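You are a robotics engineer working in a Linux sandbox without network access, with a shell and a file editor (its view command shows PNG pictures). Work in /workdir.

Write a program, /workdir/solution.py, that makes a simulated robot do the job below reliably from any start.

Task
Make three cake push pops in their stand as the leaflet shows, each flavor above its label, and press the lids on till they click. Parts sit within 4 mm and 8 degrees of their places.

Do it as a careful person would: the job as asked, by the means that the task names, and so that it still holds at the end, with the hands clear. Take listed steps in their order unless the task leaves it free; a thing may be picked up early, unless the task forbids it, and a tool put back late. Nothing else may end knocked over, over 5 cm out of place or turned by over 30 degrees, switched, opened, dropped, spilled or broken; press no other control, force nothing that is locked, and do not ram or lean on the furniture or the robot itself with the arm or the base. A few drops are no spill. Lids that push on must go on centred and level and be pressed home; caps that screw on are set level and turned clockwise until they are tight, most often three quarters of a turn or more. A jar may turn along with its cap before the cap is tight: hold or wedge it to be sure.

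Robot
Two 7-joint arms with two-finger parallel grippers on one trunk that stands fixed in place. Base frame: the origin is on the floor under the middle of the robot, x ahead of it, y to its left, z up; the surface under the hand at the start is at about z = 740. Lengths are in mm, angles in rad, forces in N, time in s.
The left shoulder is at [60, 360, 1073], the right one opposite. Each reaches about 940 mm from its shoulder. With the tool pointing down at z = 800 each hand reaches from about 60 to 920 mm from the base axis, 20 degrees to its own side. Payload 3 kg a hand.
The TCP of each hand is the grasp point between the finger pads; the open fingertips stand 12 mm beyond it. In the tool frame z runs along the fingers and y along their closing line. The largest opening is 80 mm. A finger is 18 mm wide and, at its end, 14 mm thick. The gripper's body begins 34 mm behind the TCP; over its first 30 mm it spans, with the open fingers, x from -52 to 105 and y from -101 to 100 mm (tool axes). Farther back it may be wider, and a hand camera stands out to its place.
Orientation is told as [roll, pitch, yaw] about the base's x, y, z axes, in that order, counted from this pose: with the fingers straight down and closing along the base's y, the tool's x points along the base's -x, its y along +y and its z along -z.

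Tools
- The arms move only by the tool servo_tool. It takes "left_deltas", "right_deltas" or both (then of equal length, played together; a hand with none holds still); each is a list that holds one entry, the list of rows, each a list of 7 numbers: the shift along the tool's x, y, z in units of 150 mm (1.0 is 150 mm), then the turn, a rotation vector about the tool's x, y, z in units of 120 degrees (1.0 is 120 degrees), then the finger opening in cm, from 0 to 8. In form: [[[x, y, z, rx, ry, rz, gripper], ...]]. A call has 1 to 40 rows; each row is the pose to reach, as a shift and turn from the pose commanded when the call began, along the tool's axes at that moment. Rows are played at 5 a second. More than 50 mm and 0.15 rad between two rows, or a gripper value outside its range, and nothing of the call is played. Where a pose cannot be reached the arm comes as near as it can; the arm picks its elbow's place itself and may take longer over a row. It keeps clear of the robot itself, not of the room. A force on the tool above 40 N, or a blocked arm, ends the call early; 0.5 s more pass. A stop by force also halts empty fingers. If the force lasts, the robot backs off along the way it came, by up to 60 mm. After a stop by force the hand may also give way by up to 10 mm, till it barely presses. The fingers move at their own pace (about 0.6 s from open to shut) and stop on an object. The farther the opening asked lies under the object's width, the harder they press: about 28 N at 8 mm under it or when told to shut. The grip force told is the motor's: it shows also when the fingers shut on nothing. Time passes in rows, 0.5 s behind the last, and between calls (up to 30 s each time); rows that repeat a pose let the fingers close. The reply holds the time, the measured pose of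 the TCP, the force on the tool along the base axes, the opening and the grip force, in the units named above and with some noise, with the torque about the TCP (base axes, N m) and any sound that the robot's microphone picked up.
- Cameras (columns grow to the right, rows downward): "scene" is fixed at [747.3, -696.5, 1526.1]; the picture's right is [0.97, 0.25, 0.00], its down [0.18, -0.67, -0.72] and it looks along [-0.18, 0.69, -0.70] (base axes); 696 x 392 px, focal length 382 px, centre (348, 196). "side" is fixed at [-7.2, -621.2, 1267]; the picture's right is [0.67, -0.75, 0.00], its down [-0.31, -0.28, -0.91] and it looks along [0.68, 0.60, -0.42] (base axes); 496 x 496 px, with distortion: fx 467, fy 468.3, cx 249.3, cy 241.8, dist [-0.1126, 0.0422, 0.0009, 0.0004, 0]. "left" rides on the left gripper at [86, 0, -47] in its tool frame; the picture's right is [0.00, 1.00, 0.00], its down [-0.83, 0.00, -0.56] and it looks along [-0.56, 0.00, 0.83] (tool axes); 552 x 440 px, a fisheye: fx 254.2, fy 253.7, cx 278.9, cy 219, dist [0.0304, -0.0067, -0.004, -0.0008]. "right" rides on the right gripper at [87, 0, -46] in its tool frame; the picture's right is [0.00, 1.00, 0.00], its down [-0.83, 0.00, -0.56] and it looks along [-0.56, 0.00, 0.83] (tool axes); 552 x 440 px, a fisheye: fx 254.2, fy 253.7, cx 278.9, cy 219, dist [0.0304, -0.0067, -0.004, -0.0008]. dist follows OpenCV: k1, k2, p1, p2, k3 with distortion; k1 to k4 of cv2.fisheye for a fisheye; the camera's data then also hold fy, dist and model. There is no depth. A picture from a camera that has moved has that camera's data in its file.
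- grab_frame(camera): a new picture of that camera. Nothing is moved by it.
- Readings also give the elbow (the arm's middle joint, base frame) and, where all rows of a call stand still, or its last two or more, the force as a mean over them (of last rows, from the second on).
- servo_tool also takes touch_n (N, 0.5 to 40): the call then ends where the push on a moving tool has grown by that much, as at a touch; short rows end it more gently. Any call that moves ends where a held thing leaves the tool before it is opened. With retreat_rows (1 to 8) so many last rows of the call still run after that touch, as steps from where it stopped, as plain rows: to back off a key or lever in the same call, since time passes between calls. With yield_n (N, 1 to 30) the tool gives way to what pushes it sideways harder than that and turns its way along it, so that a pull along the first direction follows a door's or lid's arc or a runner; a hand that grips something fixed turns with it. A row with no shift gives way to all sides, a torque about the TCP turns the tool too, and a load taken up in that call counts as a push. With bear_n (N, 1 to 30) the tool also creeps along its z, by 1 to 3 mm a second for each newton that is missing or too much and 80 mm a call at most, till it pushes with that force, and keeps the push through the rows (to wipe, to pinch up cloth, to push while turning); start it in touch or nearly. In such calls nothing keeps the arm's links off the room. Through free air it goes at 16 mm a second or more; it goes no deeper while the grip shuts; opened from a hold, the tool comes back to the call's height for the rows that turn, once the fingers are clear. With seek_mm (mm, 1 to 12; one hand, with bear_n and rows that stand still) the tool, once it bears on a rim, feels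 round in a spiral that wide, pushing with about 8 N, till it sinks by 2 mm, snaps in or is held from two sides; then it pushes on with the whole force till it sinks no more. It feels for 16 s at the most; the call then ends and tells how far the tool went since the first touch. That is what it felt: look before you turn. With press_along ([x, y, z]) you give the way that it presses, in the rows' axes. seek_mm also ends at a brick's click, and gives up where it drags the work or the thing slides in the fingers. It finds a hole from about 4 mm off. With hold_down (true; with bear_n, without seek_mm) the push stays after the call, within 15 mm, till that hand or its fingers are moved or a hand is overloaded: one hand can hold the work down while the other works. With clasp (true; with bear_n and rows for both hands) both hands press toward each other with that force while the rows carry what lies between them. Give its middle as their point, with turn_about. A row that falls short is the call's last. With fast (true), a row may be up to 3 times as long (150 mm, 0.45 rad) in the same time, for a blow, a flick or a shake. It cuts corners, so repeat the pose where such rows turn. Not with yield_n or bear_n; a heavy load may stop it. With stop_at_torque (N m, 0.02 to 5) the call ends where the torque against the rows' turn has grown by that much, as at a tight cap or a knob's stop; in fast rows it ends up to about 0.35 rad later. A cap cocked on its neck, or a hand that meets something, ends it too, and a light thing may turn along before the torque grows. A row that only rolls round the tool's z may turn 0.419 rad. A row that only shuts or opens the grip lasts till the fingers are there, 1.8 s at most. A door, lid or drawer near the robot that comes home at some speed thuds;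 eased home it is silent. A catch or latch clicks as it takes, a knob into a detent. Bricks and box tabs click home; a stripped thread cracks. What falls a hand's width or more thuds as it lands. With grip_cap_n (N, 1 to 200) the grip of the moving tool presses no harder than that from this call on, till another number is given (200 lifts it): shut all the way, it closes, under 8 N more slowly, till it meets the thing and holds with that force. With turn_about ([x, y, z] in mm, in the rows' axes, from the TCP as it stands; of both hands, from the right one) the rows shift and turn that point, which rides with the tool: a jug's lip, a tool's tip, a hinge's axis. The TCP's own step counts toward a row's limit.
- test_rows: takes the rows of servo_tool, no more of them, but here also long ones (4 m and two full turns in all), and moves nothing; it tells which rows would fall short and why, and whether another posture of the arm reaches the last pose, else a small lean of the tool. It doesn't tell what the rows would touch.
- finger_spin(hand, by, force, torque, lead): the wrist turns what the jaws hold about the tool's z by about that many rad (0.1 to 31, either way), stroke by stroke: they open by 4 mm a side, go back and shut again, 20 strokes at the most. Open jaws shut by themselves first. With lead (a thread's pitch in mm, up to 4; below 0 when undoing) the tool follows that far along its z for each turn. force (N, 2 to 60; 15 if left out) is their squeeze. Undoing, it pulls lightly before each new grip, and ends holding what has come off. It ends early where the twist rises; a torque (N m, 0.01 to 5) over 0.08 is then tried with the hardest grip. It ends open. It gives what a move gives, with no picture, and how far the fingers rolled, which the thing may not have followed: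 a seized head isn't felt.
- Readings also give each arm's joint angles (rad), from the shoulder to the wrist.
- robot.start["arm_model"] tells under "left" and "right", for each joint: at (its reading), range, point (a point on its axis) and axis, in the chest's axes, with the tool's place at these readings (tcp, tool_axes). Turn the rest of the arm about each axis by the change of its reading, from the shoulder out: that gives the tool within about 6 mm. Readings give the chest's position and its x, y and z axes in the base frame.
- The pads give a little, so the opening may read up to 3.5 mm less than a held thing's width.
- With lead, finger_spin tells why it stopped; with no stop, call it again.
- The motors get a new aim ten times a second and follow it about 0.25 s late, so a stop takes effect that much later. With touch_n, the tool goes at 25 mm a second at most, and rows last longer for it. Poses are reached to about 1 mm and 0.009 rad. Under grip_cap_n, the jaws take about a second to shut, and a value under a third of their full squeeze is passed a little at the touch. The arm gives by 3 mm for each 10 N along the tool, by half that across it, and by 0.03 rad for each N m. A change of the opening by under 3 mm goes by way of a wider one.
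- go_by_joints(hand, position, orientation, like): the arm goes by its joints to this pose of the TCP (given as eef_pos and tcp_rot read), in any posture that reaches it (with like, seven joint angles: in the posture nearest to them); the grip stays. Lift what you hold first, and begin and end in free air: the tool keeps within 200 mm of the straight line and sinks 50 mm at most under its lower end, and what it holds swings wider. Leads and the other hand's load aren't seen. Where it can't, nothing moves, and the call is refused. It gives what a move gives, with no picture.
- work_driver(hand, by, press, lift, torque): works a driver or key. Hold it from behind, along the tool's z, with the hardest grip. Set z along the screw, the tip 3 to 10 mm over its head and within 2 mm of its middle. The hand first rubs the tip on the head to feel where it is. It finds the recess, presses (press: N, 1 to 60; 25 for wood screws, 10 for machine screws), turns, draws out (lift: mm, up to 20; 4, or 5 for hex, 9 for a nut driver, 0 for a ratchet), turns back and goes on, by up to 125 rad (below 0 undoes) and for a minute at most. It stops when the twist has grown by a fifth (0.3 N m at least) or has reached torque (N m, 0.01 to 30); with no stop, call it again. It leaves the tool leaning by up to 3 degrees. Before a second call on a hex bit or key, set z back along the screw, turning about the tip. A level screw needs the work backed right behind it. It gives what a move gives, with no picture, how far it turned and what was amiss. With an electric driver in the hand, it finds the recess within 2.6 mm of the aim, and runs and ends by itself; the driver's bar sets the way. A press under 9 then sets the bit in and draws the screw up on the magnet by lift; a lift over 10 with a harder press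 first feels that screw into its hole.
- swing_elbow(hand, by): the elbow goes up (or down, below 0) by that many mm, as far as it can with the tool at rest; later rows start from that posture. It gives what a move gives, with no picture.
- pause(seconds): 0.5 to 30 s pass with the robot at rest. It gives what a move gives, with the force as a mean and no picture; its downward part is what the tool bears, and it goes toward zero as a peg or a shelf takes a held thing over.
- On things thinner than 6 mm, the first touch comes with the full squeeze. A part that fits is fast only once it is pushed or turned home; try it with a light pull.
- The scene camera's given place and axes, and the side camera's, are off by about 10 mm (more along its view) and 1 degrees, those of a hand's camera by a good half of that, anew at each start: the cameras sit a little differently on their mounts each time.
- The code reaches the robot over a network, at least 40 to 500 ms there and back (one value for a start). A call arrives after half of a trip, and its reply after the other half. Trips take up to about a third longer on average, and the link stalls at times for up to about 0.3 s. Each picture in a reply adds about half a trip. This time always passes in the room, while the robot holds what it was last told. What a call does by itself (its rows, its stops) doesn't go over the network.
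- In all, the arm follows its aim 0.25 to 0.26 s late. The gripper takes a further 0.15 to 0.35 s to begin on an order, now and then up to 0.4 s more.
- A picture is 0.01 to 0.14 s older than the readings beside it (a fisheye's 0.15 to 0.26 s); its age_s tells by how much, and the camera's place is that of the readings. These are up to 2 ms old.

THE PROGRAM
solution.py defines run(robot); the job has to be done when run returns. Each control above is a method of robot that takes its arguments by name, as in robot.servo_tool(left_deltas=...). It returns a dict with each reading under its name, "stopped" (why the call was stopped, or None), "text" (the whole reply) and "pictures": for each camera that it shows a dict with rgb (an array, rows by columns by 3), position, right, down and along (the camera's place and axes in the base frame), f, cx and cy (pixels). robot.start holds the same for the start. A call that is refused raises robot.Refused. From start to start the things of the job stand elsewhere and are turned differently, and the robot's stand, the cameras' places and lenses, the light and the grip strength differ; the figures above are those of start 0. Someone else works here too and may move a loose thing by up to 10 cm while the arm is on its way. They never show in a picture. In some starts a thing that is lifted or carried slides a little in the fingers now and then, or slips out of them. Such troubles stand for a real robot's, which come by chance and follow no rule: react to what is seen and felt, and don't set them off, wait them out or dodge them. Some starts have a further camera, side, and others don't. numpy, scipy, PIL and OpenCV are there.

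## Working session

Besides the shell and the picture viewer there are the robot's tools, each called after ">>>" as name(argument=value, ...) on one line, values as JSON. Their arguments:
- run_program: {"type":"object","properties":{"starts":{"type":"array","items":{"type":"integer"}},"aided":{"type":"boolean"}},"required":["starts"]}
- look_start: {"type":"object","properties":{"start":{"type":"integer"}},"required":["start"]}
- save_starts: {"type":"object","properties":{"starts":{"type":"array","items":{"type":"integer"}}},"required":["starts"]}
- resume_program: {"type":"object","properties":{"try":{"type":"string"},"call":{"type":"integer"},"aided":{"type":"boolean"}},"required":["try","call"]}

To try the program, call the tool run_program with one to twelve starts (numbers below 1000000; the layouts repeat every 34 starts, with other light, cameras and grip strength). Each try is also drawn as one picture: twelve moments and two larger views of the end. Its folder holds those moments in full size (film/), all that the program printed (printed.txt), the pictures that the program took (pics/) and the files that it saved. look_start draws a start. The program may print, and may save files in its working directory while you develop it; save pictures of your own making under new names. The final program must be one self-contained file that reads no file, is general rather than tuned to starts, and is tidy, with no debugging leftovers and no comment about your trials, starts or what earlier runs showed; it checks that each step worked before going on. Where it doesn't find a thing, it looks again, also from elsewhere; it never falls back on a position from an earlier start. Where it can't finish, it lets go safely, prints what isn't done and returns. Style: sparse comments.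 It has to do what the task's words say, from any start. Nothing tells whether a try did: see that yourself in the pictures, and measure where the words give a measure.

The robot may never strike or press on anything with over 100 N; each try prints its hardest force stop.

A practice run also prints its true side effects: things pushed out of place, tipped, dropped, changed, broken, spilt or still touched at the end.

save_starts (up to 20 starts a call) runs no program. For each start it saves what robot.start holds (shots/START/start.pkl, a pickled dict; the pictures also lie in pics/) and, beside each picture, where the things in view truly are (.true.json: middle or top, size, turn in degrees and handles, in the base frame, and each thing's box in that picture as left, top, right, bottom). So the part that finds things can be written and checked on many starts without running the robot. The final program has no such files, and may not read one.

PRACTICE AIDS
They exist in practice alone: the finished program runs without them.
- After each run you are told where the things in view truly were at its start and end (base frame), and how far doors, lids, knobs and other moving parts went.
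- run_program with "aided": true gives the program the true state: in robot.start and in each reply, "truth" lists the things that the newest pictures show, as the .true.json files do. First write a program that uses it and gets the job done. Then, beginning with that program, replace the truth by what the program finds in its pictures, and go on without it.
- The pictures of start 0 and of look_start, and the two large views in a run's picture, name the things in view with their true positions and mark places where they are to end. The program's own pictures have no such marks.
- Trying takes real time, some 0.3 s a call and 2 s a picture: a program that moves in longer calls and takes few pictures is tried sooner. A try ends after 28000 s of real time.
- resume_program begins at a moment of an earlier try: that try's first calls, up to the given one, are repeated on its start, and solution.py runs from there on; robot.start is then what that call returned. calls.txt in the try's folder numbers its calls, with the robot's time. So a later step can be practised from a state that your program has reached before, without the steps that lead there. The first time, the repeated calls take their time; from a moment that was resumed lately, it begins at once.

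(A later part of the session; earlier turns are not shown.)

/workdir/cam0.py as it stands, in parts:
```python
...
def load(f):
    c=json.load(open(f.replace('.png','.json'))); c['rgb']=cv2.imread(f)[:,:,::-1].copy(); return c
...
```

```bash
cd /workdir && cat src/b3_eyes.py
```

```text
# ---------------------------------------------------------------- finding things

CELL = 2.
MAP_X, MAP_Y = np.arange(280, 1000, CELL), np.arange(-700, 760, CELL)
PALE = np.array([0, -.5, .85])
CLEAR_TINT = {'tube': (.033, .02), 'lid': (.078, .03)}
CUP_TEMPLATE = [(-30, 30, -20, 20, 1), (-30, 30, 30, 38, -.3), (-30, 30, -38, -30, -.3),
                (-90, -48, 10, 25, -.2), (-90, -48, -25, -10, -.2)]
STICK_TEMPLATE = [(-90, -45, -3, 3, 3), (-90, -45, 7, 12, -1.5), (-90, -45, -12, -7, -1.5)]
# Fits better than LIKELY show that a part is there, those better than SURE that it rests in the usual way.
LIKELY, SURE = .34, {'tube': .4, 'lid': .43, **dict.fromkeys(FLAVORS + ('moss',), .52)}
HELD = {'tube': .36, 'lid': .45, **dict.fromkeys(FLAVORS + ('moss',), .45)}
TILTS = {'lid': (), 'moss': (90, 129), **dict.fromkeys(FLAVORS, (90,))}


def blur(image, sigma):
    return cv2.GaussianBlur(image.astype(np.float32), (0, 0), sigma)


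def likeness(kind):
    """A measure from 0 to 1 of how much each pixel looks like this kind of thing."""
    def measure(image):
        image = blur(image, 2 if kind == 'tube' else 1)
        if kind in CLEAR_TINT:
            middle, spread = CLEAR_TINT[kind]
            return np.exp(-((image @ TINT - middle) / spread) ** 2) * (image[..., 2] > -.03)
        color = np.array(COLOR[kind])
        return np.exp(-((image[..., 1:] - color) ** 2).sum(-1) / (.04 + .2 * np.linalg.norm(color)) ** 2)
    return measure


def sweep(layers, angles):
    """Turns templates over their maps; gives the best response at each cell and its angle.

    A layer is a map and a list of rectangles: from, to, least and most distance to the side, weight.
    """
    best, turn = -np.inf, 0
    for angle in angles:
        response = 0
        for image, boxes in layers:
            size = np.abs(np.array(boxes)[:, :4]).max() // CELL + 8
            u, v, _ = Fixture(0, 0, angle).local(plane(*[CELL * np.arange(-size, size + 1)] * 2, 0))
            masks = [(np.clip(.5 - corner(a - u, u - b, c - v, v - d) / CELL, 0, 1), w) for a, b, c, d, w in boxes]
            response = response + cv2.filter2D(image, -1, sum(m * w / m.sum() for m, w in masks), borderType=cv2.BORDER_REPLICATE)
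        best, turn = np.maximum(best, response), np.where(response > best, angle, turn)
    return best, turn


def peaks(response, least, apart):
    """Cells of the local maxima, the highest first."""
    top = (response == ndimage.maximum_filter(response, int(2 * apart / CELL) + 1)) & (response > least)
    return sorted(zip(*np.nonzero(top)), key=lambda cell: -response[cell])


def nearest_views(views, point, count):
    seeing = [view for view in views if view.sample(point[None])[1][0]]
    return sorted(seeing, key=lambda view: np.linalg.norm(view.position - point))[:count]


def find_stand(views):
    """The stand, by its three dark holes, and the flavors on its labels."""
    deck = plane(MAP_X, MAP_Y, DECK)
    bright = mosaic(views, deck)[0][..., 0]
    dark = blur(bright, 4) - blur(bright, 1.2)
    spots = np.array([deck[cell] for cell in peaks(dark, .03, 8)[:80]]).reshape(-1, 3)
    rows = [(remap(dark, (np.linspace(a, b, 3) - deck[0, 0])[:, 1::-1] / CELL).min(), a, b)
            for i, a in enumerate(spots) for b in spots[:i] if abs(np.linalg.norm(b - a) - 2 * HOLE_PITCH) < 6]
    depth, a, b = max(rows, key=lambda row: row[0], default=(0, 0, 0))
    if depth < .08:
        return None, None
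    stand = Fixture(*(a + b)[:2] / 2, np.arctan2(*(b - a)[1::-1]))
    stand = fit(nearest_views(views, (a + b) / 2, 6), hole_edges, moved_fixture, stand, freedoms(2, 2, 0, 0, 0, .02))[0]
    readings = []
    for side in (stand, Fixture(*stand.centre[:2], stand.angle + np.pi)):
        facing = [view for view in views if side.local(view.position)[1] > .45 * (view.position[2] - DECK) + STAND_HALF[1]]
        u, z = grid(np.linspace(-26, 26, 14), np.linspace(788, 795, 4)).T
        if facing:
            bands = side.point(np.add.outer([-HOLE_PITCH, 0, HOLE_PITCH], u), STAND_HALF[1], z)
            colors = np.median(mosaic(facing, bands)[0], 1)[:, 1:]
            readings += [(np.linalg.norm(colors - [COLOR[kind] for kind in order]), side, order)
                         for order in itertools.permutations(FLAVORS)]
    mismatch, stand, labels = min(readings, key=lambda reading: reading[0], default=(1, 0, 0))
    note('stand', depth, mismatch)
    return (stand, labels) if mismatch < .5 else (None, None)


def find_leaflet(views):
    """The leaflet, by the pale edge of its foot."""
    floor = plane(MAP_X, MAP_Y, TABLE + 1)
    pale = mosaic(views, floor, lambda image: np.clip(image @ PALE, 0, .25))[0]
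    edge = [(-205, 205, 2, 10, -1), (-205, 205, -10, -2, 1)]
    ends = [(a, b, c, d, -.4 * w) for a, b in ((-250, -215), (215, 250)) for *_, c, d, w in edge]
    response, turn = sweep([(pale, edge + ends)], np.arange(-120, -59, 2) * DEG)
    fits = [fit(nearest_views(views, floor[cell], 6), leaflet_edges, moved_fixture, Fixture(*floor[cell][:2], turn[cell]),
                freedoms(4, 10, 0, 0, 0, .02)) for cell in peaks(response, .03, 40)[:3]]
    leaflet, quality = max(fits, key=lambda found: found[1], default=(None, 0))
    note('leaflet', quality)
    return leaflet if quality > .3 else None


def open_floor(world, points):
    return np.minimum(world.stand_distance(points), world.leaflet_distance(points)) > 0


def find_boards(views, world):
    """The marble boards as fixtures with their half sizes, and points well inside the table's edge."""
    floor = plane(MAP_X, MAP_Y, BOARD - 2)
    colors, weights = mosaic(views, floor)
    seen = (weights > .05) & open_floor(world, floor)
    patches = ndimage.label(ndimage.binary_opening((np.linalg.norm(colors[..., 1:], axis=-1) < .09) & seen, iterations=5))[0]
    wood = patches == np.bincount(patches[patches > 0]).argmax()
    table = cv2.fillConvexPoly(np.zeros(wood.shape, np.uint8), cv2.convexHull(cv2.findNonZero(wood.astype(np.uint8))), 1)
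    marble = (np.linalg.norm(colors[..., 1:] - COLOR['marble'], axis=-1) < .1) & (colors @ TINT < .04) & seen & (table > 0)
    marble = ndimage.binary_opening(ndimage.binary_fill_holes(ndimage.binary_closing(marble, iterations=3)), np.ones((9, 9)))
    patches, count = ndimage.label(marble)
    boards = []
    for points in (floor[patches == n + 1] for n in range(count)):
        if len(points) * CELL ** 2 > 9000:
            centre, size, angle = cv2.minAreaRect(points[:, :2].astype(np.float32))
            boards.append((Fixture(*centre, angle * DEG), np.array(size) / 2))
    inner = ndimage.distance_transform_edt(np.pad(table, 1))[1:-1, 1:-1] * CELL > 105
    return boards, floor[::7, ::7][inner[::7, ::7]] * [1, 1, 0] + UP * TABLE


def resting(kind, spot, axis, floor):
    part = Part(kind, spot, axis)
    part.centre[2] += floor - bottom(part)
    return part


def examine(views, guess, floors=(TABLE, BOARD)):
    """The pose near the guess that fits the views best, and how well."""
    kind, views = guess.kind, nearest_views(views, guess.centre, 4)
    if not views:
        return guess, 0

    def best(axes, floors, **options):
        return max((fit_resting(views, resting(kind, guess.centre, axis, floor), 7, **options)
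                    for axis in axes for floor in floors), key=lambda found: found[1])

    part, quality = best([unit(guess.axis * [1, 1, 0]) if kind == 'tube' else UP], floors)
    doubtful = quality < SURE[kind]
    if doubtful and kind != 'tube':
        turns = heading(np.arange(0, 180 if kind in FLAVORS else 360, 30) * DEG)
        axes = [np.cos(tilt * DEG) * UP + np.sin(tilt * DEG) * turn for tilt in TILTS[kind] for turn in turns]
        fallen = best(axes + [guess.axis, -UP], [np.mean(floors)], rounds=2)[0]
        other, score = fit_freely(views, fallen, 4, .1)
        if score > quality + .08:
            part, quality = other, score
    if doubtful or np.linalg.norm(views[0].position - part.centre) < 190:
        free, score = fit_freely(views, part, 3, .15)
        if score > quality + (.03 if free.axis @ part.axis < np.cos(7 * DEG) else .12):
            part, quality = free, score
    return part, quality


def detect(views, world, kind, count, near=None, known=()):
    """Up to count parts of a kind, anywhere or near a point, other than the known ones."""
    x, y = (MAP_X, MAP_Y) if near is None else (c + np.arange(-190, 191, CELL) for c in near[:2])
    floor = plane(x, y, 769 if kind == 'tube' else 758)
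    like = mosaic(views, floor, likeness(kind))[0] * open_floor(world, floor)
    if kind == 'tube':
        pale = mosaic(views, floor, lambda image: np.clip(
            (blur(image, 1) - blur(image, 6)) @ (PALE + .75 * BRIGHT + 2 * TINT), -.1, .1))[0]
        response, turn = sweep([(like, CUP_TEMPLATE), (pale, STICK_TEMPLATE)], np.arange(0, 360, 6) * DEG)
    else:
        response = blur(like, 11 / CELL)
    found = []
    for cell in peaks(response, .2, 22)[:count + len(known) + 3]:
        guess = Part(kind, floor[cell])
        if kind == 'tube':
            guess = Part(kind, floor[cell] - 30 * heading(turn[cell]), heading(turn[cell]))
        if any(part.distance(floor[cell][None])[0] < 0 for part in [*known, *found]):
            continue
        part, quality = examine(views, guess)
        note('candidate', kind, floor[cell], response[cell], quality, part.centre, part.axis)
        if quality > LIKELY and all(np.linalg.norm(part.centre - other.centre) > 25 for other in [*known, *found]):
            found.append(part)
        if len(found) == count:
            break
    return found


def screens(world):
    """Clouds of points on the fixtures, and on what stands in the stand."""
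    bodies = [world.stand.point(*grid([u, u + 50], [-42, 0, 42], [TABLE + 3, DECK]).T) for u in range(-125, 125, 50)]
    for u, z in grid(np.arange(-210, 210, 60), np.arange(TABLE, LEAFLET_TOP, 53)):
        along, height = grid([u - 3, u + 63], [z, z + 55]).T
        bodies.append(world.leaflet.point(along, 2 - (height - TABLE) * np.tan(LEAFLET_LEAN), height))
    return bodies + [outline(part) for part in world.seated() if part.kind in ('tube', 'lid')]


def fit_held(view, load, spread=3.5, lean=.16):
    """A held part, in the tool's axes, as the view shows it, and how well it fits."""
    x, y, z = np.eye(3)
    sideways = .6 * lean if load.kind == 'lid' else .02
    freedom = [(spread * x, 0 * x), (spread * z, 0 * x), (.8 * y, 0 * x), (0 * x, (lean + .001) * y),
               (0 * x, (sideways + .001) * np.cross(y, load.axis))]
    freedom = (np.array(freedom) @ view.frame[1].T).reshape(-1, 6)
    part, quality = fit_part([view], load.placed(*view.frame), freedom, rounds=4)
    return part.held(*view.frame), quality


class Eyes:
    """Takes pictures with the hand cameras and keeps the world up to date."""

    def __init__(self, robot, arms, world):
        self.robot, self.arms, self.world = robot, arms, world
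        self.mounts = self.wood = None

    def look(self, hand, tag):
        picture = self.robot.grab_frame(camera=hand)['pictures'][hand]
        view = View(picture, hand, self.arms.frame(hand), self.arms.width(hand))
        mark(tag, view)
        if self.wood:
            view.remount(self.mounts[hand])
            view.image -= self.wood[hand]
        return view

    def of_table(self, views):
        bodies = screens(self.world)
        return [view.without(bodies) for view in views]

    def survey(self, views):
        """Calibrates the cameras and finds everything; False if the stand or the leaflet isn't found."""
        world = self.world
        if not self.wood:
            self.mounts = calibrate(views)
            for view in views:
                view.remount(self.mounts[view.hand])
            self.wood = wood_colors(views)
            for view in views:
                view.image -= self.wood[view.hand]
        (world.stand, world.labels), world.leaflet = find_stand(views), find_leaflet(views)
        if not (world.stand and world.leaflet):
            return False
        views = self.of_table(views)
        world.boards, spots = find_boards(views, world)
        world.bare = spots[world.board_distance(spots) > 42]
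        for kind in GRASP:
            world.loose += detect(views, world, kind, 1 if kind in FLAVORS else 3)
        note('survey', world.stand, world.leaflet, world.boards, world.loose)
        return True

    def add(self, views, kind, near):
        """Looks for one more part of the kind near a point."""
        known = [part for part in self.world.loose if part.kind == kind]
        found = detect(self.of_table(views), self.world, kind, 1, near, known)
        self.world.loose += found
        return bool(found)

    def find_again(self, part, views):
        """Updates a loose part from closer views; False if it is no longer there."""
        on_tube = part.centre[2] > DECK + 30
        views = views if on_tube else self.of_table(views)
        floors = [bottom(part)] if on_tube else (TABLE, BOARD)
        found, quality = examine(views, part, floors)
        latest = fit_resting(views[-1:], found, 1, rounds=1)[1]
        note('again', part.kind, part.centre, found.centre, found.axis, quality, latest)
        if min(quality, latest) > LIKELY:
            part.centre, part.axis = found.centre, found.axis
            return True
        self.world.loose.remove(part)
        self.add(views[-1:], part.kind, part.centre)
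        return False

    def in_hand(self, view, load):
        """The held part as it now sits in the fingers; None where it can't be made out."""
        found, quality = fit_held(view, load)
        if quality < HELD[load.kind]:
            turned = [Part(load.kind, load.centre + [shift, 0, sink], Rotation.from_rotvec([0, turn, 0]).apply(load.axis))
                      for turn, shift, sink in grid([-.6, -.3, 0, .3, .6], [-5, 0, 5], [0, 6])]
            found, quality = max([(found, quality)] + [fit_held(view, guess) for guess in turned], key=lambda f: f[1])
        if load.kind != 'tube' and found.axis @ load.axis > np.cos(5 * DEG):
            found = fit_held(view, Part(load.kind, found.centre, load.axis), 1.5, 0)[0]
        note('held', load.kind, load.centre, load.axis, found.centre, found.axis, quality)
        return found if quality > .27 else None

    def of_slot(self, view, slot):
        """The view without what stands in the other holes, as far as that is nearer than this one."""
        def distance(point):
            return np.linalg.norm((point - view.position)[:2])

        return view.without([outline(Part('cup' if part.kind == 'tube' else 'lid', part.centre)) for part in self.world.seated()
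                             if part.kind in ('tube', 'lid') and distance(part.centre) < distance(self.world.hole(slot)) - 20])

    def target(self, view, slot, load):
        """The middle of the hole, or of the tube, under the held part; None if it isn't there."""
        guess = Part('hole', self.world.hole(slot)) if load.kind == 'tube' else Part('cup', self.world.hole(slot, SEAT['tube']))
        held = load.placed(*view.frame)
        cover = [outline(Part('cup', held.centre, held.axis)), outline(held)[24:]] if load.kind == 'tube' else [outline(held)]
        view = self.of_slot(view, slot).without(cover)
        found, quality = fit_resting([view], guess, 2.2)
        if quality < .4:
            other, score = max((fit_resting([view], moved_part(guess, np.r_[shift, 0, 0, 0, 0]), 2.5)
                                for shift in grid([-6, 0, 6], [-6, 0, 6])), key=lambda f: f[1])
            if score > max(quality + .08, .4):
                found, quality = other, score
        note('target', guess.centre, found.centre, quality)
        return found.centre if quality > .3 else None

    def find_stand_again(self, views):
        world = self.world

        def edges(stand, eye):
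            parts = [Part('cup', stand.point(u, 0, SEAT['tube'])) if filled else Part('hole', stand.point(u, 0, DECK))
                     for u, filled in zip((-HOLE_PITCH, 0, HOLE_PITCH), world.filled)]
            return [np.vstack(v) for v in zip(deck_edges(stand), *(contours(part, eye) for part in parts))]

        guesses = [moved_fixture(world.stand, np.r_[shift, 0, 0, 0, 0]) for shift in grid(*[np.arange(-100, 101, 20)] * 2)]
        rough = [fit(views, edges, moved_fixture, guess, freedoms(8, 8, 0, 0, 0, .06), rounds=1) for guess in guesses]
        stand, quality = max((fit(views, edges, moved_fixture, guess, freedoms(8, 8, 0, 0, 0, .06))
                              for guess, _ in sorted(rough, key=lambda f: -f[1])[:8]), key=lambda f: f[1])
        note('stand moved', stand, quality)
        if quality > LIKELY:
            world.stand = stand
        return quality > LIKELY

    def seated(self, view, slot, kind):
        """Whether the view shows a part of this kind upright in its place."""
        guess = Part('cup' if kind == 'tube' else kind, self.world.hole(slot, SEAT[kind]))
        part, quality = fit_part([self.of_slot(view, slot)], guess, freedoms(2, 2, 3, .07, .07, 0))
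        off = part.centre - guess.centre
        note('seated', kind, off, part.axis, quality)
        return quality > LIKELY and np.linalg.norm(off) < (4 if kind == 'lid' else 6) \
            and part.axis[2] > np.cos((7 if kind in ('tube', 'lid') else 18) * DEG)

    def perched(self, view, slot, kind):
        """A part of this kind that sits on the tube's mouth, or None."""
        guesses = [Part(kind, self.world.hole(slot, z), UP + lean * heading(turn))
                   for z in (MOUTH - 3, MOUTH + 10) for lean, turn in [(0., 0.), *grid([.45], YAWS[::8])]]
        part, quality = max((fit_freely([view], guess, 5, .2) for guess in guesses), key=lambda f: f[1])
        note('perched', kind, part.centre, part.axis, quality)
        return part if quality > LIKELY + .06 else None
```

```bash
cd /workdir && cat src/c_arms.py src/d_job.py
```

```text
# ---------------------------------------------------------------- moving

class Trouble(Exception):
    """A step didn't work."""


class Slipped(Trouble):
    """The held part has left the fingers."""


class Arms:
    def __init__(self, robot):
        self.robot, self.read = robot, dict(robot.start)
        self.opening = dict.fromkeys(HANDS, 80.)
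        self.aim, self.goal, self.clicks = {}, {}, 0
        for hand in HANDS:
            self.sync(hand)

    def frame(self, hand):
        """Measured position and axes of the tool."""
        turn = Rotation.from_euler('xyz', self.read[hand + '_tcp_rot']).as_matrix()
        return np.array(self.read[hand + '_eef_pos'], float), turn * [-1, 1, -1]

    def width(self, hand):
        return self.read[hand + '_gripper_width']

    def sync(self, hand):
        position, axes = self.aim[hand] = self.frame(hand)
        yaw = np.arctan2(-axes[0, 1], axes[1, 1])
        pose = np.r_[position, np.arctan2(axes[2, 0], -axes[2, 2]), yaw]
        if hand in self.goal:
            pose[4] = self.goal[hand][4] + wrap(yaw - self.goal[hand][4])
        self.goal[hand] = pose

    def miss(self, hand):
        """How far the tool is from where it was sent: shift, angle."""
        (position, axes), (aim, aim_axes) = self.frame(hand), self.aim[hand]
        return aim - position, Rotation.from_matrix(axes.T @ aim_axes).magnitude()

    def play(self, hand, poses, **options):
        position, axes = self.aim[hand]
        turns = Rotation.from_matrix(axes.T @ tool_axes(poses)).as_rotvec()
        rows = np.column_stack([(poses[:, :3] - position) @ axes / 150, turns / (120 * DEG),
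                                np.full(len(poses), self.opening[hand] / 10)])
        reply = self.robot.servo_tool(**{hand + '_deltas': [rows.tolist()]}, **options)
        self.read.update(reply)
        self.clicks += bool(re.search('heard:.*(snap|click)', reply['text']))
        self.goal[hand], self.aim[hand] = poses[-1], (poses[-1, :3], tool_axes(poses[-1]))
        if reply['stopped']:
            self.sync(hand)
        return reply['stopped']

    def go(self, hand, *way, opening=None, step=40, rest=2, **options):
        """Straight, eased moves through the waypoints; returns why it was stopped, if it was."""
        if opening is not None:
            self.opening[hand] = opening
        start, calls = self.goal[hand], [[]]
        for end in way:
            size = max(np.linalg.norm((end - start)[:3]) / step, np.linalg.norm((end - start)[3:]) / .125)
            pieces = int(np.ceil(size / 30 - 1e-6))
            for a, b in zip(*(np.linspace(start, end, pieces + 1)[s] for s in (slice(-1), slice(1, None)))):
                count = int(np.ceil(size / pieces)) + (2 if size > .4 else 0)
                speed = np.minimum(np.minimum(np.arange(count), np.arange(count)[::-1]) + 1, 3) ** .7
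                speed = np.r_[speed[:count // 2], speed.max(), speed[count // 2:]] if count > 2 else speed
                if len(calls[-1]) + len(speed) + rest > 40:
                    calls.append([])
                calls[-1] += list(a + np.outer(np.cumsum(speed) / speed.sum(), b - a))
            start = end
        calls[-1] += [start] * rest
        for poses in calls:
            stopped = self.play(hand, np.array(poses), **options)
            if stopped:
                return stopped
        return None

    def shift(self, hand, shift, **options):
        return self.go(hand, shifted(self.goal[hand], shift), **options)

    def by_joints(self, hand, pose):
        """Brings the arm to the pose in its elbow-up posture."""
        joints = posture(hand, pose[None])[0][0]
        try:
            self.read.update(self.robot.go_by_joints(hand=hand, position=pose[:3].tolist(), like=joints.tolist(),
                                                     orientation=[0., float(pose[3]), float(wrap(pose[4]))]))
        except self.robot.Refused:
            return
        self.goal[hand] = pose
        self.sync(hand)


# ---------------------------------------------------------------- the job

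SURVEY = ((600, 450, 1020, 15, 0), (640, 230, 1040, 0, 50), (700, 150, 1000, 15, -20),
          (560, 250, 980, -10, -80), (620, -30, 1040, 10, -40), (480, 100, 1000, 15, 20))
HOVER = {'tube': 884, 'lid': 906, **dict.fromkeys(FLAVORS + ('moss',), 912)}


def mirrored(hand, pose):
    return np.array(pose) * [1, SIDE[hand], 1, DEG, SIDE[hand] * DEG]


class Job:
    def __init__(self, robot):
        self.arms, self.world = Arms(robot), World()
        self.eyes = Eyes(robot, self.arms, self.world)
        self.active = None
        self.load = None
        self.last_seen = {}
        self.stand_in_doubt = False

    # Getting about

    def move(self, hand, *way, **options):
        """A move that may end at a touch; True if it did."""
        stopped = self.arms.go(hand, *way, **options)
        if self.load and not self.gripping(hand, self.load.kind):
            kind, self.load = self.load.kind, None
            self.last_seen[kind] = self.arms.frame(hand)[0]
            raise Slipped('a %s slipped out of the fingers' % kind)
        return bool(stopped)

    def gripping(self, hand, kind):
        return -9 < self.arms.width(hand) - 2 * SHAPE[kind][0][0] < 4

    def travel(self, hand, goal, opening=None):
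        arms = self.arms
        if self.active not in (None, hand):
            self.park(self.active)
        self.active = hand
        goal = unwound(hand, goal)
        for _ in range(3):
            width = arms.width(hand) if self.load else max(arms.width(hand), opening or 0)
            way = way_over(self.world, hand, arms.goal[hand], goal, width, self.load)
            if not self.move(hand, *way, opening=opening):
                shift, angle = arms.miss(hand)
                joints = np.array(arms.read[hand + '_joint angles'])
                if np.linalg.norm(shift) > 8 or angle > .05 or abs(joints - posture(hand, way[-1][None])[0]).max() > 1.3:
                    note('by joints', shift, angle)
                    arms.sync(hand)
                    arms.by_joints(hand, way[-1])
                if not self.move(hand, goal, rest=3):
                    return
            note('blocked')
            self.move(hand, shifted(arms.goal[hand], UP * 40))
        raise Trouble('the way was blocked')

    def park(self, hand):
        self.active = hand
        self.travel(hand, mirrored(hand, PARKED))
        self.active = None

    def survey(self):
        arms, views = self.arms, []
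        for shift in ((0, 0, 0), (-50, 30, 30)):
            arms.go('left', mirrored('left', PARKED))
            for hand in ('right', 'left'):
                for pose in SURVEY:
                    arms.go(hand, shifted(mirrored(hand, pose), shift), rest=3)
                    views.append(self.eyes.look(hand, 'survey'))
                if hand == 'right':
                    arms.go(hand, mirrored(hand, PARKED))
            if self.eyes.survey(views):
                self.active = 'left'
                return
        raise Trouble('the stand or the leaflet was not found')

    def check_stand(self):
        views = []
        for spot in self.world.stand.point(np.array([-110, 0, 110]), np.array([30, 90, 30]), TABLE):
            hand, pose = overlook(self.world, spot)
            if hand:
                self.travel(hand, shifted(pose, UP * 40), 80)
                views.append(self.eyes.look(hand, 'stand'))
        if not self.eyes.find_stand_again(views):
            raise Trouble('the stand is not to be seen')
        self.stand_in_doubt = False

    def search(self, kind):
        """Looks for a missing part: where it was last seen, round the stand, then all over the table."""
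        world = self.world
        start = self.last_seen.get(kind, world.hole(1))
        around = world.stand.point(*np.array([(-70, 100), (70, 100), (-70, -100), (70, -100), (-190, 0), (190, 0)]).T, TABLE)
        spots = np.vstack([around, grid([400, 600, 800], np.arange(-440, 700, 220), [TABLE])])
        views = []
        for spot in [start, *sorted(spots, key=lambda p: np.linalg.norm((p - start)[:2]))]:
            hand, pose = overlook(world, spot)
            if hand:
                self.travel(hand, pose, 80)
                views.append(self.eyes.look(hand, 'search'))
                if self.eyes.add(views[-3:], kind, spot):
                    return
        raise Trouble('a %s is nowhere to be seen' % kind)

    # Taking up and laying down

    def take(self, hand, part, pose):
        """Grasps and lifts the part, after two closer looks; False if that has to be planned anew."""
        arms, world = self.arms, self.world
        _, opening, squeeze = GRASP[part.kind]
        self.last_seen[part.kind] = part.centre
        self.travel(hand, shifted(unwound(hand, pose), UP * 105), opening)
        pose, views = shifted(arms.goal[hand], -UP * 105), []
        for height in (105, 46):
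            if views and self.move(hand, shifted(pose, UP * height), step=25, rest=3):
                return False
            views.append(self.eyes.look(hand, 'pick'))
            before = Part(part.kind, part.centre, part.axis)
            if not self.eyes.find_again(part, views):
                return False
            turned = abs(part.axis @ before.axis) if part.kind in FLAVORS else part.axis @ before.axis
            if np.linalg.norm(part.centre - before.centre) > 15 or turned < np.cos(7 * DEG):
                return False
            along = (pose[:3] - before.centre) @ before.axis
            pose = shifted(pose, part.at(along * np.sign(part.axis @ before.axis)) - before.at(along))
            if part.lying:
                pose[4] += wrap(2 * (part.azimuth - before.azimuth)) / 2
            pose[2] += min(rise_needed(world, pose[None], opening)[0], 3)
            if strain(world, hand, pose[None], opening, part, least=1)[0] > 3 * BLOCKED:
                note('no room')
                return False
        aim = shifted(pose, np.clip(arms.miss(hand)[0], -3, 3))
        self.move(hand, shifted(aim, UP * 40), aim, step=12, touch_n=4)
        if arms.frame(hand)[0][2] > pose[2] + 5:
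            note('touched', arms.frame(hand)[0] - pose[:3])
            self.move(hand, shifted(arms.goal[hand], UP * 60))
            return False
        self.move(hand, opening=0, rest=11, grip_cap_n=squeeze)
        if not self.gripping(hand, part.kind):
            note('width', arms.width(hand))
            self.let_go(hand, opening)
            return False
        world.loose.remove(part)
        load = part.held(*arms.frame(hand))
        facing = -1 if part.kind in FLAVORS and load.axis[2] > 0 else 1
        self.load = Part(part.kind, load.centre * [1, 0, 1], load.axis * [facing, 0, facing])
        self.move(hand, shifted(arms.goal[hand], UP * 60), step=20)
        return True

    def let_go(self, hand, opening, back=0):
        self.load = None
        self.move(hand, opening=opening, rest=6)
        pose = self.arms.goal[hand]
        pose = shifted(pose, -back * tool_axes(pose)[:, 2])
        self.move(hand, pose, shifted(pose, UP * 65), step=20, rest=3)

    def lay_down(self, hand, slot):
        world = self.world
        spot, yaw = resting_place(world, hand, self.load, slot)
        if spot is None:
            raise Trouble('there is no free spot to lay a part down')
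        self.travel(hand, shifted(laying_pose(world, self.load, spot, yaw)[1], UP * 50))
        self.load = self.eyes.in_hand(self.eyes.look(hand, 'relay'), self.load) or self.load
        part, pose = laying_pose(world, self.load, spot, self.arms.goal[hand][4])
        self.move(hand, shifted(pose, UP * 20), rest=0)
        self.move(hand, shifted(pose, -UP * 1.5), step=5, touch_n=2)
        world.loose.append(part)
        self.let_go(hand, GRASP[part.kind][1])

    # Seating

    def line_up(self, hand, slot, offset):
        """Brings the held part upright over its place; False if it sits too badly in the fingers."""
        arms, kind = self.arms, self.load.kind
        low = SHAPE[kind][-1 if kind == 'tube' else 0][1]
        for _ in range(6):
            view = self.eyes.look(hand, 'align')
            load = self.eyes.in_hand(view, self.load)
            if not load:
                return False
            self.load = load
            if abs(held_slant(load)) > RELEASE[kind][1] + 7 * DEG or abs(load.axis[1]) > .11:
                return False
            target = self.eyes.target(view, slot, load)
            if target is None:
                self.stand_in_doubt = True
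                return False
            part, pose = load.placed(*arms.frame(hand)), arms.goal[hand].copy()
            error = target + offset + UP * (HOVER[kind] + low - target[2]) - part.at(low)
            lean = np.arcsin(part.axis @ heading(pose[4]))
            note('error', error, lean)
            if np.linalg.norm(error[:2]) < .6 and abs(error[2]) < 3 and abs(lean) < 1.5 * DEG:
                break
            pose[:3] += error + tool_axes(pose) @ load.at(low)
            pose[3] -= lean if abs(lean) > DEG else 0
            pose[:3] -= tool_axes(pose) @ load.at(low)
            self.move(hand, pose, step=10, rest=3)
            if np.linalg.norm(error[:2]) < 1.3 and abs(error[2]) < 4 and abs(lean) < 3 * DEG:
                break
        return True

    def lower(self, hand, slot):
        """Takes the held part down into its place; False if it doesn't go."""
        arms, world, kind = self.arms, self.world, self.load.kind
        steepest = RELEASE[kind][1]
        poses, cost = seat_poses(world, hand, kind, slot, np.clip(held_slant(self.load), -steepest, steepest))
        yaw = poses[np.argmin(cost + .15 * abs(unwound(hand, poses)[:, 4] - arms.goal[hand][4])), 4]
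        self.travel(hand, pose_for(self.load, world.hole(slot, HOVER[kind] + 4), 0, yaw))
        for ahead, aside in ((0, 0), (0, 0), (1.5, 0), (-1.5, 0), (0, 1.5), (0, -1.5)):
            if not self.line_up(hand, slot, ahead * heading(yaw) + aside * heading(yaw + np.pi / 2)):
                return False
            hover = arms.goal[hand]
            drop = self.load.placed(*arms.frame(hand)).centre[2] - RELEASE[kind][0]
            if kind not in ('tube', 'lid'):
                drop = min(drop, hand_points(hover[None], 40)[0, :2 * len(FINGER), 2].min() - MOUTH - 2)
            self.move(hand, shifted(hover, -UP * drop), step=5, touch_n=5 if kind == 'lid' else 3)
            short = arms.frame(hand)[0][2] - (hover[2] - drop)
            note('short', kind, short)
            if short < {'tube': 25, 'lid': 7}.get(kind, 5):
                return True
            self.eyes.look(hand, 'stuck')
            self.move(hand, hover, step=15)
        return False

    def push(self, hand, slot, depth, force):
        """Pushes down on the middle of the tube with the shut fingers; gives the height that their tips reached."""
        arms = self.arms
        poses, cost = seat_poses(self.world, hand, 'lid', slot, 0)
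        pose = poses[np.argmin(cost + 2 * abs(unwound(hand, poses)[:, 4] - arms.goal[hand][4]))]
        pose[2] = MOUTH + 62
        self.travel(hand, pose, 0)
        pose = arms.goal[hand]
        self.move(hand, np.r_[pose[:2], depth + 12, pose[3:]], step=5, touch_n=force)
        tips = arms.frame(hand)[0][2] - 12
        note('pushed', tips, arms.read[hand + '_force'], arms.clicks)
        self.move(hand, shifted(pose, UP * 15), rest=3)
        self.move(hand, opening=70, rest=5)
        return tips

    def settle(self, hand, slot, kind, clicks):
        """Sees to it that a part which was let go over the tube is home; False if it has to be taken again."""
        for attempt in range(3):
            view = self.eyes.look(hand, 'placed')
            if self.eyes.seated(view, slot, kind):
                if kind != 'lid':
                    return True
                tips = self.push(hand, slot, MOUTH + 3, 10 + 8 * attempt)
                if self.arms.clicks > clicks or (attempt and tips < SEAT['lid'] + 12.5):
                    return self.eyes.seated(self.eyes.look(hand, 'pressed'), slot, kind)
                continue
            part = kind != 'tube' and self.eyes.perched(view, slot, kind)
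            if not part:
                return False
            if kind == 'lid' or part.axis[2] < .7 or attempt == 2:
                self.world.loose.append(part)
                return False
            self.push(hand, slot, MOUTH - 10 + 12 * (kind == 'moss'), 4)
        raise Trouble('a lid does not click')

    def seat(self, hand, slot):
        kind, clicks = self.load.kind, self.arms.clicks
        try:
            if not self.lower(hand, slot):
                note('regrasp')
                self.lay_down(hand, slot)
                return False
            self.let_go(hand, 2 * SHAPE[kind][0][0] + 11, 25 if kind == 'tube' else 0)
            self.last_seen[kind] = self.world.hole(slot)
        except Slipped:
            if np.linalg.norm((self.arms.goal[hand][:3] - self.world.hole(slot))[:2]) > 70:
                raise
            note('slipped over the place')
            self.let_go(hand, 70)
        return self.settle(hand, slot, kind, clicks)

    def fill(self, slot, kind):
        world, relays = self.world, 0
        for _ in range(14):
            if self.stand_in_doubt:
                self.check_stand()
            if not any(part.kind == kind for part in world.loose):
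                self.search(kind)
            parts = [part for part in world.loose if part.kind == kind]
            parts = [part for part in parts if part.centre[2] > DECK] or parts
            (cost, hand, pose), part = min(((direct_grasp(world, p, slot), p) for p in parts), key=lambda o: o[0][0])
            direct = cost < (10 if relays < 1 else BLOCKED)
            if not direct:
                (cost, hand, pose), part = min(((relay_grasp(world, p), p) for p in parts), key=lambda o: o[0][0])
            note('plan', kind, slot, direct, cost, hand, pose)
            if cost > 3 * BLOCKED:
                raise Trouble('a %s is out of reach' % kind)
            try:
                if not self.take(hand, part, pose):
                    note('not taken')
                elif not direct:
                    self.lay_down(hand, slot)
                    relays += 1
                elif self.seat(hand, slot):
                    world.filled[slot].append(kind)
                    return
            except Slipped:
                note('slipped')
                self.let_go(hand, 80)
                self.search(kind)
        raise Trouble('no %s could be seated' % kind)

    def clear_the_way(self):
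        """Moves the parts that the standing tubes would shut in."""
        world = self.world
        for part in sorted(world.loose, key=lambda p: world.stand_distance(p.centre[None])[0]):
            if world.stand_distance(part.centre[None])[0] > 130:
                break
            for _ in range(3):
                now, hand, pose = relay_grasp(world, part)
                world.filled = [['tube'] for _ in range(3)]
                later = relay_grasp(world, part)[0]
                world.filled = [[], [], []]
                if later < max(8, now + 3) or now > 3 * BLOCKED or part not in world.loose:
                    break
                note('clear', part.kind, now, later)
                try:
                    if self.take(hand, part, pose):
                        self.lay_down(hand, 1)
                        break
                except Slipped:
                    self.let_go(hand, 80)
                    self.search(part.kind)

    def make(self):
        world = self.world
        self.survey()
        self.clear_the_way()
        order = sorted(range(3), key=lambda slot: -np.linalg.norm(world.hole(slot) - SHOULDER['left']))
        for kinds in (['tube'] * 3, world.labels, ['moss'] * 3, ['lid'] * 3):
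            for slot in order:
                self.fill(slot, kinds[slot])

    def finish(self):
        """Puts down what is still held and takes the hand out of the way."""
        if self.load:
            self.lay_down(self.active, 1)
        if self.active:
            self.park(self.active)


def run(robot):
    job = Job(robot)
    for stage in (job.make, job.finish):
        try:
            stage()
        except (Trouble, robot.Refused) as trouble:
            print('Not done:', trouble, '- in the stand:', job.world.filled)
```

```bash
cd /workdir && cat dev_log.py devdata.py pic.py ev.py showlog.py; ls runs | tail -30; ls shots | head -50
```

```text
import pickle, traceback
LOG = []
def plain(a):
    if isinstance(a, (list, tuple)): return [plain(b) for b in a]
    if isinstance(a, (Part, Fixture)): return dict(vars(a))
    return a.copy() if isinstance(a, np.ndarray) else a
def note(*a): LOG.append(dict(type='note', what=plain(a)))
def mark(tag, view): LOG[-1].update(tag=tag, frame=view.frame, width=view.opening)
class Spy:
    def __init__(s, r): s.r, s.start, s.Refused = r, r.start, r.Refused; s.n = 0
    def __getattr__(s, name):
        def call(**kw):
            r = getattr(s.r, name)(**kw); s.n += 1
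            e = dict(type=name, n=s.n, opts={k: v for k, v in kw.items() if 'deltas' not in k}, truth=r.get('truth'),
                     reply={k: v for k, v in r.items() if k not in ('pictures', 'truth')})
            e['hand'] = kw.get('hand') or kw.get('camera') or ('left' if 'left_deltas' in kw else 'right')
            if name == 'grab_frame':
                p = dict(r['pictures'][kw['camera']]); p['png'] = cv2.imencode('.png', p.pop('rgb'))[1]; e['pic'] = p
            LOG.append(e); return r
        return call
real_run = run
def run(robot):
    try: real_run(Spy(robot))
    except Exception: print(traceback.format_exc()[-900:])
    finally: pickle.dump(LOG, open('log.pkl', 'wb'))
import pickle,glob,os,sys,time
for f in ('src/a_geo.py','src/b1_view.py','src/b2_see.py','src/b3_eyes.py','devworld.py'):
    if os.path.exists(f): exec(compile(open(f).read(),f,'exec'))
np.set_printoptions(precision=2,suppress=True,linewidth=200)
def note(*a): pass
def mkview(e):
    p=dict(e['pic']); p['rgb']=cv2.imdecode(p['png'],1)
    fr=e['frame'] if 'frame' in e else (e['pose'][:3],Rotation.from_euler('xyz',e['pose'][3:]).as_matrix()*[-1,1,-1])
    v=View(p,e['hand'],fr,e['width']); v.truth=e['truth']; v.tag=e['tag']; v.n=e.get('n'); return v
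def pics(d,tags=None):
    return [e for e in pickle.load(open(d+'/log.pkl','rb')) if 'pic' in e and (not tags or e['tag'] in tags)]
def survey_of(d):
    es=pics(d,['survey'])[:12]; return [mkview(e) for e in es],merged_truth(es)
def sheet(ims,n,f='v/a.png'):
    H=max(i.shape[0] for i in ims); W=max(i.shape[1] for i in ims)
    ims=[cv2.copyMakeBorder(i,0,H-i.shape[0],0,W-i.shape[1],0) for i in ims]
    while len(ims)%n: ims.append(ims[0]*0)
    cv2.imwrite(f,np.vstack([np.hstack(ims[k:k+n]) for k in range(0,len(ims),n)])[:,:,::-1])
SURV=sorted(glob.glob('runs/008_*'))+[f'runs/011_start{s}' for s in (16,18,19,23,26,32)]
def calibrated(d,tags=('survey',)):
    """views of a run with cached calibration and white balance"""
    M=pickle.load(open('v/mounts.pkl','rb')); es=pics(d); S=[mkview(e) for e in es[:12]]
    if d not in M: M[d]=calibrate(S); pickle.dump(M,open('v/mounts.pkl','wb'))
    for v in S: v.remount(M[d][v.hand])
    wood=wood_colors(S); V=[mkview(e) for e in es if e['tag'] in tags]
    for v in V: v.remount(M[d][v.hand]); v.image-=wood[v.hand]
    return V,merged_truth(es[:12])
def crop(v,c,things=(),r=48,s=4,txt='',edges=None,gain=1.25):
    d=unit(c-v.position); rt=unit(v.axes[0]-d*(v.axes[0]@d)); dn=np.cross(d,rt); D=np.linalg.norm(c-v.position)
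    u,w=np.meshgrid(np.arange(-r,r,1/s),np.arange(-r,r,1/s)); px=v.project(c+u[...,None]*rt-w[...,None]*dn)
    im=np.clip(remap(v.rgb,px)*gain*(.75+.25*remap(v.clear,px)[...,None]),0,255).astype(np.uint8)
    for th,col in zip(things,[(255,0,0),(0,0,255),(255,255,0)]):
        for q in (edges or contours)(th,v.position)[0]-v.position:
            cv2.circle(im,(int(round((r+D*(q@rt)/(q@d))*s)),int(round((r-D*(q@dn)/(q@d))*s))),1,col,-1)
    cv2.putText(im,txt,(4,16),0,.5,(255,255,255),2); cv2.putText(im,txt,(4,16),0,.5,(0,0,0),1); return im
def nearest_truth(v,kind=None,c=None):
    ps=[(p,t) for p,t in ((part_from_truth(t),t) for t in v.truth) if p and (not kind or p.kind==kind)]
    return min(ps,key=lambda p:np.linalg.norm(p[0].centre-(v.frame[0] if c is None else c)),default=(None,None))
FULL=['runs/010_start0','runs/010_start2']+sorted(glob.glob('runs/011_*'))
def world_of(d):
    L=pickle.load(open(d+'/log.pkl','rb')); s=[e['what'] for e in L if e['type']=='note' and e['what'][0]=='survey'][0]
    F=lambda f: Fixture(*f['centre'][:2],f['angle']); w=World(); w.stand,w.leaflet=F(s[1]),F(s[2]); w.boards=[(F(b),h) for b,h in s[3]]
    w.loose=[Part(p['kind'],p['centre'],p['axis']) for p in s[4]]; w.labels=FLAVORS; return w
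def run_views(d):
    """views of a run of the real program, by call number, with the mounts it found"""
    L=pickle.load(open(d+'/log.pkl','rb')); m=[e['what'][1] for e in L if e['type']=='note' and e['what'][0]=='calibrated'][0]
    M=dict(zip(HANDS,m.reshape(2,6))); es=[e for e in L if 'pic' in e]; S=[mkview(e) for e in es[:12]]
    for v in S: v.remount(M[v.hand])
    wood=wood_colors(S); by={e['n']:e for e in es}
    def get(n):
        v=mkview(by[n]); v.remount(M[v.hand]); v.image-=wood[v.hand]; return v
    return get,L
"""pic.py RUN n1 n2 ... : the pictures at (or next after) these calls, with the fits noted after them"""
exec(open('devdata.py').read())
get,L=run_views(sys.argv[1]); ims=[]
for n in map(int,sys.argv[2:]):
    i=[i for i,e in enumerate(L) if 'pic' in e and e['n']>=n][0]; v=get(L[i]['n']); im=v.rgb.copy(); things=[]
    for e in L[i+1:]:
        if e['type']!='note': break
        w=e['what']
        if w[0]=='held': things.append(Part(w[1],w[4],w[5]).placed(*v.frame))
        if w[0]=='target': things.append(Part('cup' if w[1][2]>812 else 'hole',w[2]))
        if w[0] in('again',): things.append(Part(w[1],w[3],w[4]))
        if w[0]=='perched': things.append(Part(w[1],w[2],w[3]))
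        if w[0]=='candidate': things.append(Part(w[1],w[5],w[6]))
    for t,c in zip(things,[(255,0,0),(0,0,255),(255,255,0),(0,255,255)]*3):
        for p in v.project(contours(t,v.position)[0]).round().astype(int): cv2.circle(im,tuple(map(int,p)),0,c,-1)
    cv2.putText(im,'%d %s'%(v.n,v.tag),(4,16),0,.5,(255,255,255),1); ims.append(im)
sheet(ims,3)
"""one line of notable events per run, plus the true end state"""
import pickle,sys,glob,numpy as np
np.set_printoptions(precision=0,suppress=True,linewidth=200)
A=np.array
for d in sys.argv[1:]:
    L=pickle.load(open(d+'/log.pkl','rb')); out=[]; kind=None; n=0; minq={}
    for e in L:
        if e['type']=='note':
            w=e['what']; k=w[0]
            if k=='plan': kind=w[1]; out.append('|'+kind[:2]+('' if w[3] else '>')+(str(int(w[4])) if w[4]>9 else ''))
            elif k in('clear','regrasp','slipped','slipped over the place','blocked','no room','not taken','by joints','stand moved'): out.append(k.replace('not taken','nt')+'#%d'%n)
            elif k in('touched','width'): out.append('%s%s#%d'%(k,np.round(w[1]),n))
            elif k=='again':
                if min(w[5],w[6])<.4: out.append('again(%.2f,%.2f)#%d'%(w[5],w[6],n))
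                if w[1]!='tube' and w[4][2]<.99: out.append('tilt%.0f'%np.degrees(np.arccos(w[4][2])))
            elif k=='held':
                ang=np.degrees(np.arccos(min(1,w[3]@w[5]))); sh=np.linalg.norm(w[2]-w[4])
                if ang>3 or sh>3 or w[6]<(.36 if w[1]=='tube' else .45): out.append('held(%.0fmm,%.0fdeg,q%.2f)#%d'%(sh,ang,w[6],n))
            elif k=='target' and (w[3]<.4 or np.linalg.norm(w[1]-w[2])>3.5): out.append('target(%.0fmm,q%.2f)#%d'%(np.linalg.norm(w[1]-w[2]),w[3],n))
            elif k=='seated' and (w[4]<.42 or np.linalg.norm(w[2])>3.2): out.append('seated(%s,q%.2f)#%d'%(w[2],w[4],n))
            elif k=='perched': out.append('perched(%s,q%.2f)#%d'%(w[2],w[4],n))
            elif k=='short' and abs(w[2])>2.5: out.append('short%.0f#%d'%(w[2],n))
            elif k=='pushed': out.append('p%.1f'%w[1])
        else:
            n=e['n']; r=e['reply']; s=r.get('stopped') or ''
            if e.get('tag')=='search': out.append('s')
            if e['type']=='servo_tool':
                if 'left the tool' in s: out.append('SLIP#%d@%s'%(n,r[e['hand']+'_eef_pos']))
                elif s and 'as was asked' not in s: out.append('STOP#%d%s %s'%(n,r[e['hand']+'_eef_pos'],s[:60]))
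                if 'snap' in r['text']: out.append('snap')
                if 'thud' in r['text']: out.append('thud')
    print(d[5:],' '.join(out).replace('. ',' ').replace('.]',']'))
import pickle,sys,numpy as np
np.set_printoptions(precision=1,suppress=True,linewidth=200)
def f(x):
    if isinstance(x,(float,np.floating)): return '%.1f'%x
    if isinstance(x,dict): return str({k:x[k] for k in ('centre','yaw','tilt') if k in x})
    return str(x)
only=sys.argv[2].split(',') if len(sys.argv)>2 else None
for e in pickle.load(open(sys.argv[1]+'/log.pkl','rb')):
    if e['type']=='note':
        if not only or e['what'][0] in only: print('  ',' '.join(f(x) for x in e['what']))
    elif e['type']=='go_by_joints': print(e['n'],'by joints')
    elif e['type']=='servo_tool' and (not only or 'stop' in only):
        r=e['reply']; h=[l for l in r['text'].split('\n') if 'heard' in l]
        if r['stopped'] or h: print(e['n'],e['hand'],r[e['hand']+'_eef_pos'],(r['stopped'] or '')[:110],h)
008_start9
009_start0
010_start0
010_start2
011_start1
011_start10
011_start16
011_start18
011_start19
011_start23
011_start26
011_start3
011_start32
011_start4
011_start5
011_start8
012_start1
012_start26
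013_start11
013_start12
013_start13
013_start14
013_start15
013_start17
013_start20
013_start21
013_start26
013_start6
013_start7
013_start9
0
1
10
11
12
13
14
15
16
17
18
19
2
20
21
22
23
24
25
26
27
28
29
3
30
31
32
33
4
5
6
7
8
9
```

```bash
cd /workdir && OMP_NUM_THREADS=1 python3 ev.py runs/013_start7 runs/013_start9 runs/013_start26 runs/013_start12; ls runs/013_start13 runs/013_start13/pics
```

```text
013_start7 |tu |tu |tu |le tilt100 nt#81 |le by joints#83 nt#86 |le by joints#88 tilt99 nt#91 |le by joints#93 nt#96 |le by joints#98 tilt99 nt#101 |le by joints#103 nt#106 |le by joints#108 tilt99 nt#111 |le by joints#113 nt#116 |le by joints#118 tilt99 nt#121 |le by joints#123 nt#126 |le by joints#128 tilt97 nt#131 |le by joints#133 nt#136 |le by joints#138 tilt100 nt#141 |le by joints#143 nt#146 by joints#149
013_start9 |tu |tu |tu |co seated([-0 -2  1],q0.41)#96 |be |le again(0.35,0.08)#122 nt#122 |le |mo SLIP#148@[696.5, -110.7, 929.7] thud slipped#148 s |mo |mo |mo |li short3#219 snap p894.0 |li snap short3#244 p893.9 |li tilt10 nt#256 |li nt#261 |li tilt8 nt#267 |li nt#272 |li tilt10 nt#278 |li nt#283 |li tilt10 nt#289 |li nt#294 |li tilt11 nt#300 |li tilt14 tilt15 snap p894.1 by joints#327
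013_start26 |tu> |tu short22#57 |tu> |tu |tu> |tu |le |be short3#163 |co short3#182 |mo |mo |mo>9 SLIP#230@[810.8, 53.5, 831.4] slipped#230 s |mo> no room#240 nt#240 |mo>9 SLIP#252@[531.5, 181.5, 791.2] slipped#252 s |mo |li short4#290 snap p894.0 |li short4#316 seated([-3  1  2],q0.53)#319 snap p893.9 |li by joints#345 p930.2 by joints#351 p939.9 by joints#357 p944.7 by joints#362
013_start12 |tu held(3mm,3deg,q0.39)#38 target(0mm,q0.00)#38 regrasp#38 held(4mm,3deg,q0.54)#42 stand moved#61 |tu |tu> |tu |tu> |tu short-3#149 |co seated([ 2  1 -3],q0.52)#169 |be |le by joints#188 |mo |mo |mo tilt23 tilt22 held(3mm,0deg,q0.56)#253 |li snap p893.9 |li seated([-2  0  2],q0.52)#304 snap p894.1 |li snap p894.1
runs/013_start13:
calls.txt
film
film.png
log.pkl
pics
printed.txt
solution.py

runs/013_start13/pics:
000_left.json
000_left.png
000_right.json
000_right.png
000_scene.json
000_scene.png
000_side.json
000_side.png
004_right.json
004_right.png
006_right.json
006_right.png
009_right.json
009_right.png
011_right.json
011_right.png
014_right.json
014_right.png
016_right.json
016_right.png
020_left.json
020_left.png
023_left.json
023_left.png
025_left.json
025_left.png
028_left.json
028_left.png
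030_left.json
030_left.png
033_left.json
033_left.png
037_right.json
037_right.png
040_right.json
040_right.png
042_right.json
042_right.png
045_right.json
045_right.png
047_right.json
047_right.png
050_right.json
050_right.png
054_left.json
054_left.png
056_left.json
056_left.png
059_left.json
059_left.png
061_left.json
061_left.png
064_left.json
064_left.png
066_left.json
066_left.png
```

```bash
cd /workdir && cat devworld.py; python3 - <<'E'
import json,glob
for s in range(34):
    f=sorted(glob.glob(f'shots/{s}/**/*.true.json',recursive=True))
    T={}
    for x in f:
        d=json.load(open(x))
        things=d if isinstance(d,list) else d.get('things',d)
        for t in things: T[t['name']]=t
    st=[t for n,t in T.items() if 'stand' in n][0]; lf=[t for n,t in T.items() if 'leaf' in n or 'card' in n]
    print(s, {k:st[k] for k in st if k in('middle','top','turn','turn_deg','yaw')}, [{k:l[k] for k in l if k in('middle','top','turn','turn_deg')} for l in lf])
print(st)
E
```

```text
def part_from_truth(t):
    n=t['name']; kind='tube' if n=='push pop tube' else 'lid' if 'lid' in n else n.split()[0] if 'round' in n else None
    if not kind: return None
    c=np.array(t['centre'],float); a=UP
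    if kind=='tube' and t['tilt']>45: a=heading(np.array((t['yaw']+90)*DEG))
    if kind=='moss': c=c-9*a
    return Part(kind,c,a)
def world_from_truth(T,w=None):
    w=w or World(); boards=[]; w.loose=[]
    for t in T:
        p=part_from_truth(t)
        if p: w.loose.append(p)
        elif t['name']=='push pop stand': w.stand=Fixture(*t['centre'][:2],t['yaw']*DEG)
        elif 'board' in t['name']: boards.append((Fixture(*t['centre'][:2],t['yaw']*DEG),t['size']))
    P=grid(np.arange(390,760,15),np.arange(-450,600,15),[TABLE]); ok=np.ones(len(P),bool)
    for f,sz in boards:
        u,v,_=f.local(P); ok&=corner(abs(u)-sz[0]/2,abs(v)-sz[1]/2)>42
    w.bare=P[ok]
    return w
def leaflet_from_truth(t):
    a=t['yaw']*DEG; f=Fixture(*t['centre'][:2],a); o=f.point(0,96,0); return Fixture(o[0],o[1],a)
def merged_truth(log):
    out={}
    for e in log:
        for t in e['truth']: out[(t['name'],tuple(t['centre']))]=t
    return list(out.values())
0 {'yaw': -13.0} []
1 {'yaw': -91.0} [{}]
2 {'yaw': -88.0} [{}]
3 {'yaw': -85.0} []
4 {'yaw': -166.0} []
5 {'yaw': -88.0} []
6 {'yaw': -40.0} []
7 {'yaw': -89.0} []
8 {'yaw': -72.0} [{}]
9 {'yaw': 169.0} []
10 {'yaw': 160.0} []
11 {'yaw': -15.0} [{}]
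12 {'yaw': -180.0} []
13 {'yaw': 76.0} []
14 {'yaw': 180.0} []
15 {'yaw': -83.0} []
16 {'yaw': -4.0} []
17 {'yaw': 67.0} []
18 {'yaw': -153.0} [{}]
19 {'yaw': -89.0} []
20 {'yaw': 93.0} []
21 {'yaw': -89.0} []
22 {'yaw': -169.0} []
23 {'yaw': -90.0} []
24 {'yaw': 175.0} []
25 {'yaw': -109.0} []
26 {'yaw': -90.0} []
27 {'yaw': -2.0} []
28 {'yaw': -91.0} []
29 {'yaw': 165.0} []
30 {'yaw': 0.0} [{}]
31 {'yaw': 170.0} [{}]
32 {'yaw': -94.0} [{}]
33 {'yaw': 1.0} [{}]
{'name': 'push pop stand', 'centre': [686.0, 95.0, 775.0], 'size': [250.0, 80.0, 70.0], 'yaw': 1.0, 'tilt': 0, 'foot_top_z': [740.0, 810.0], 'box': [161, 240, 274, 298]}
```

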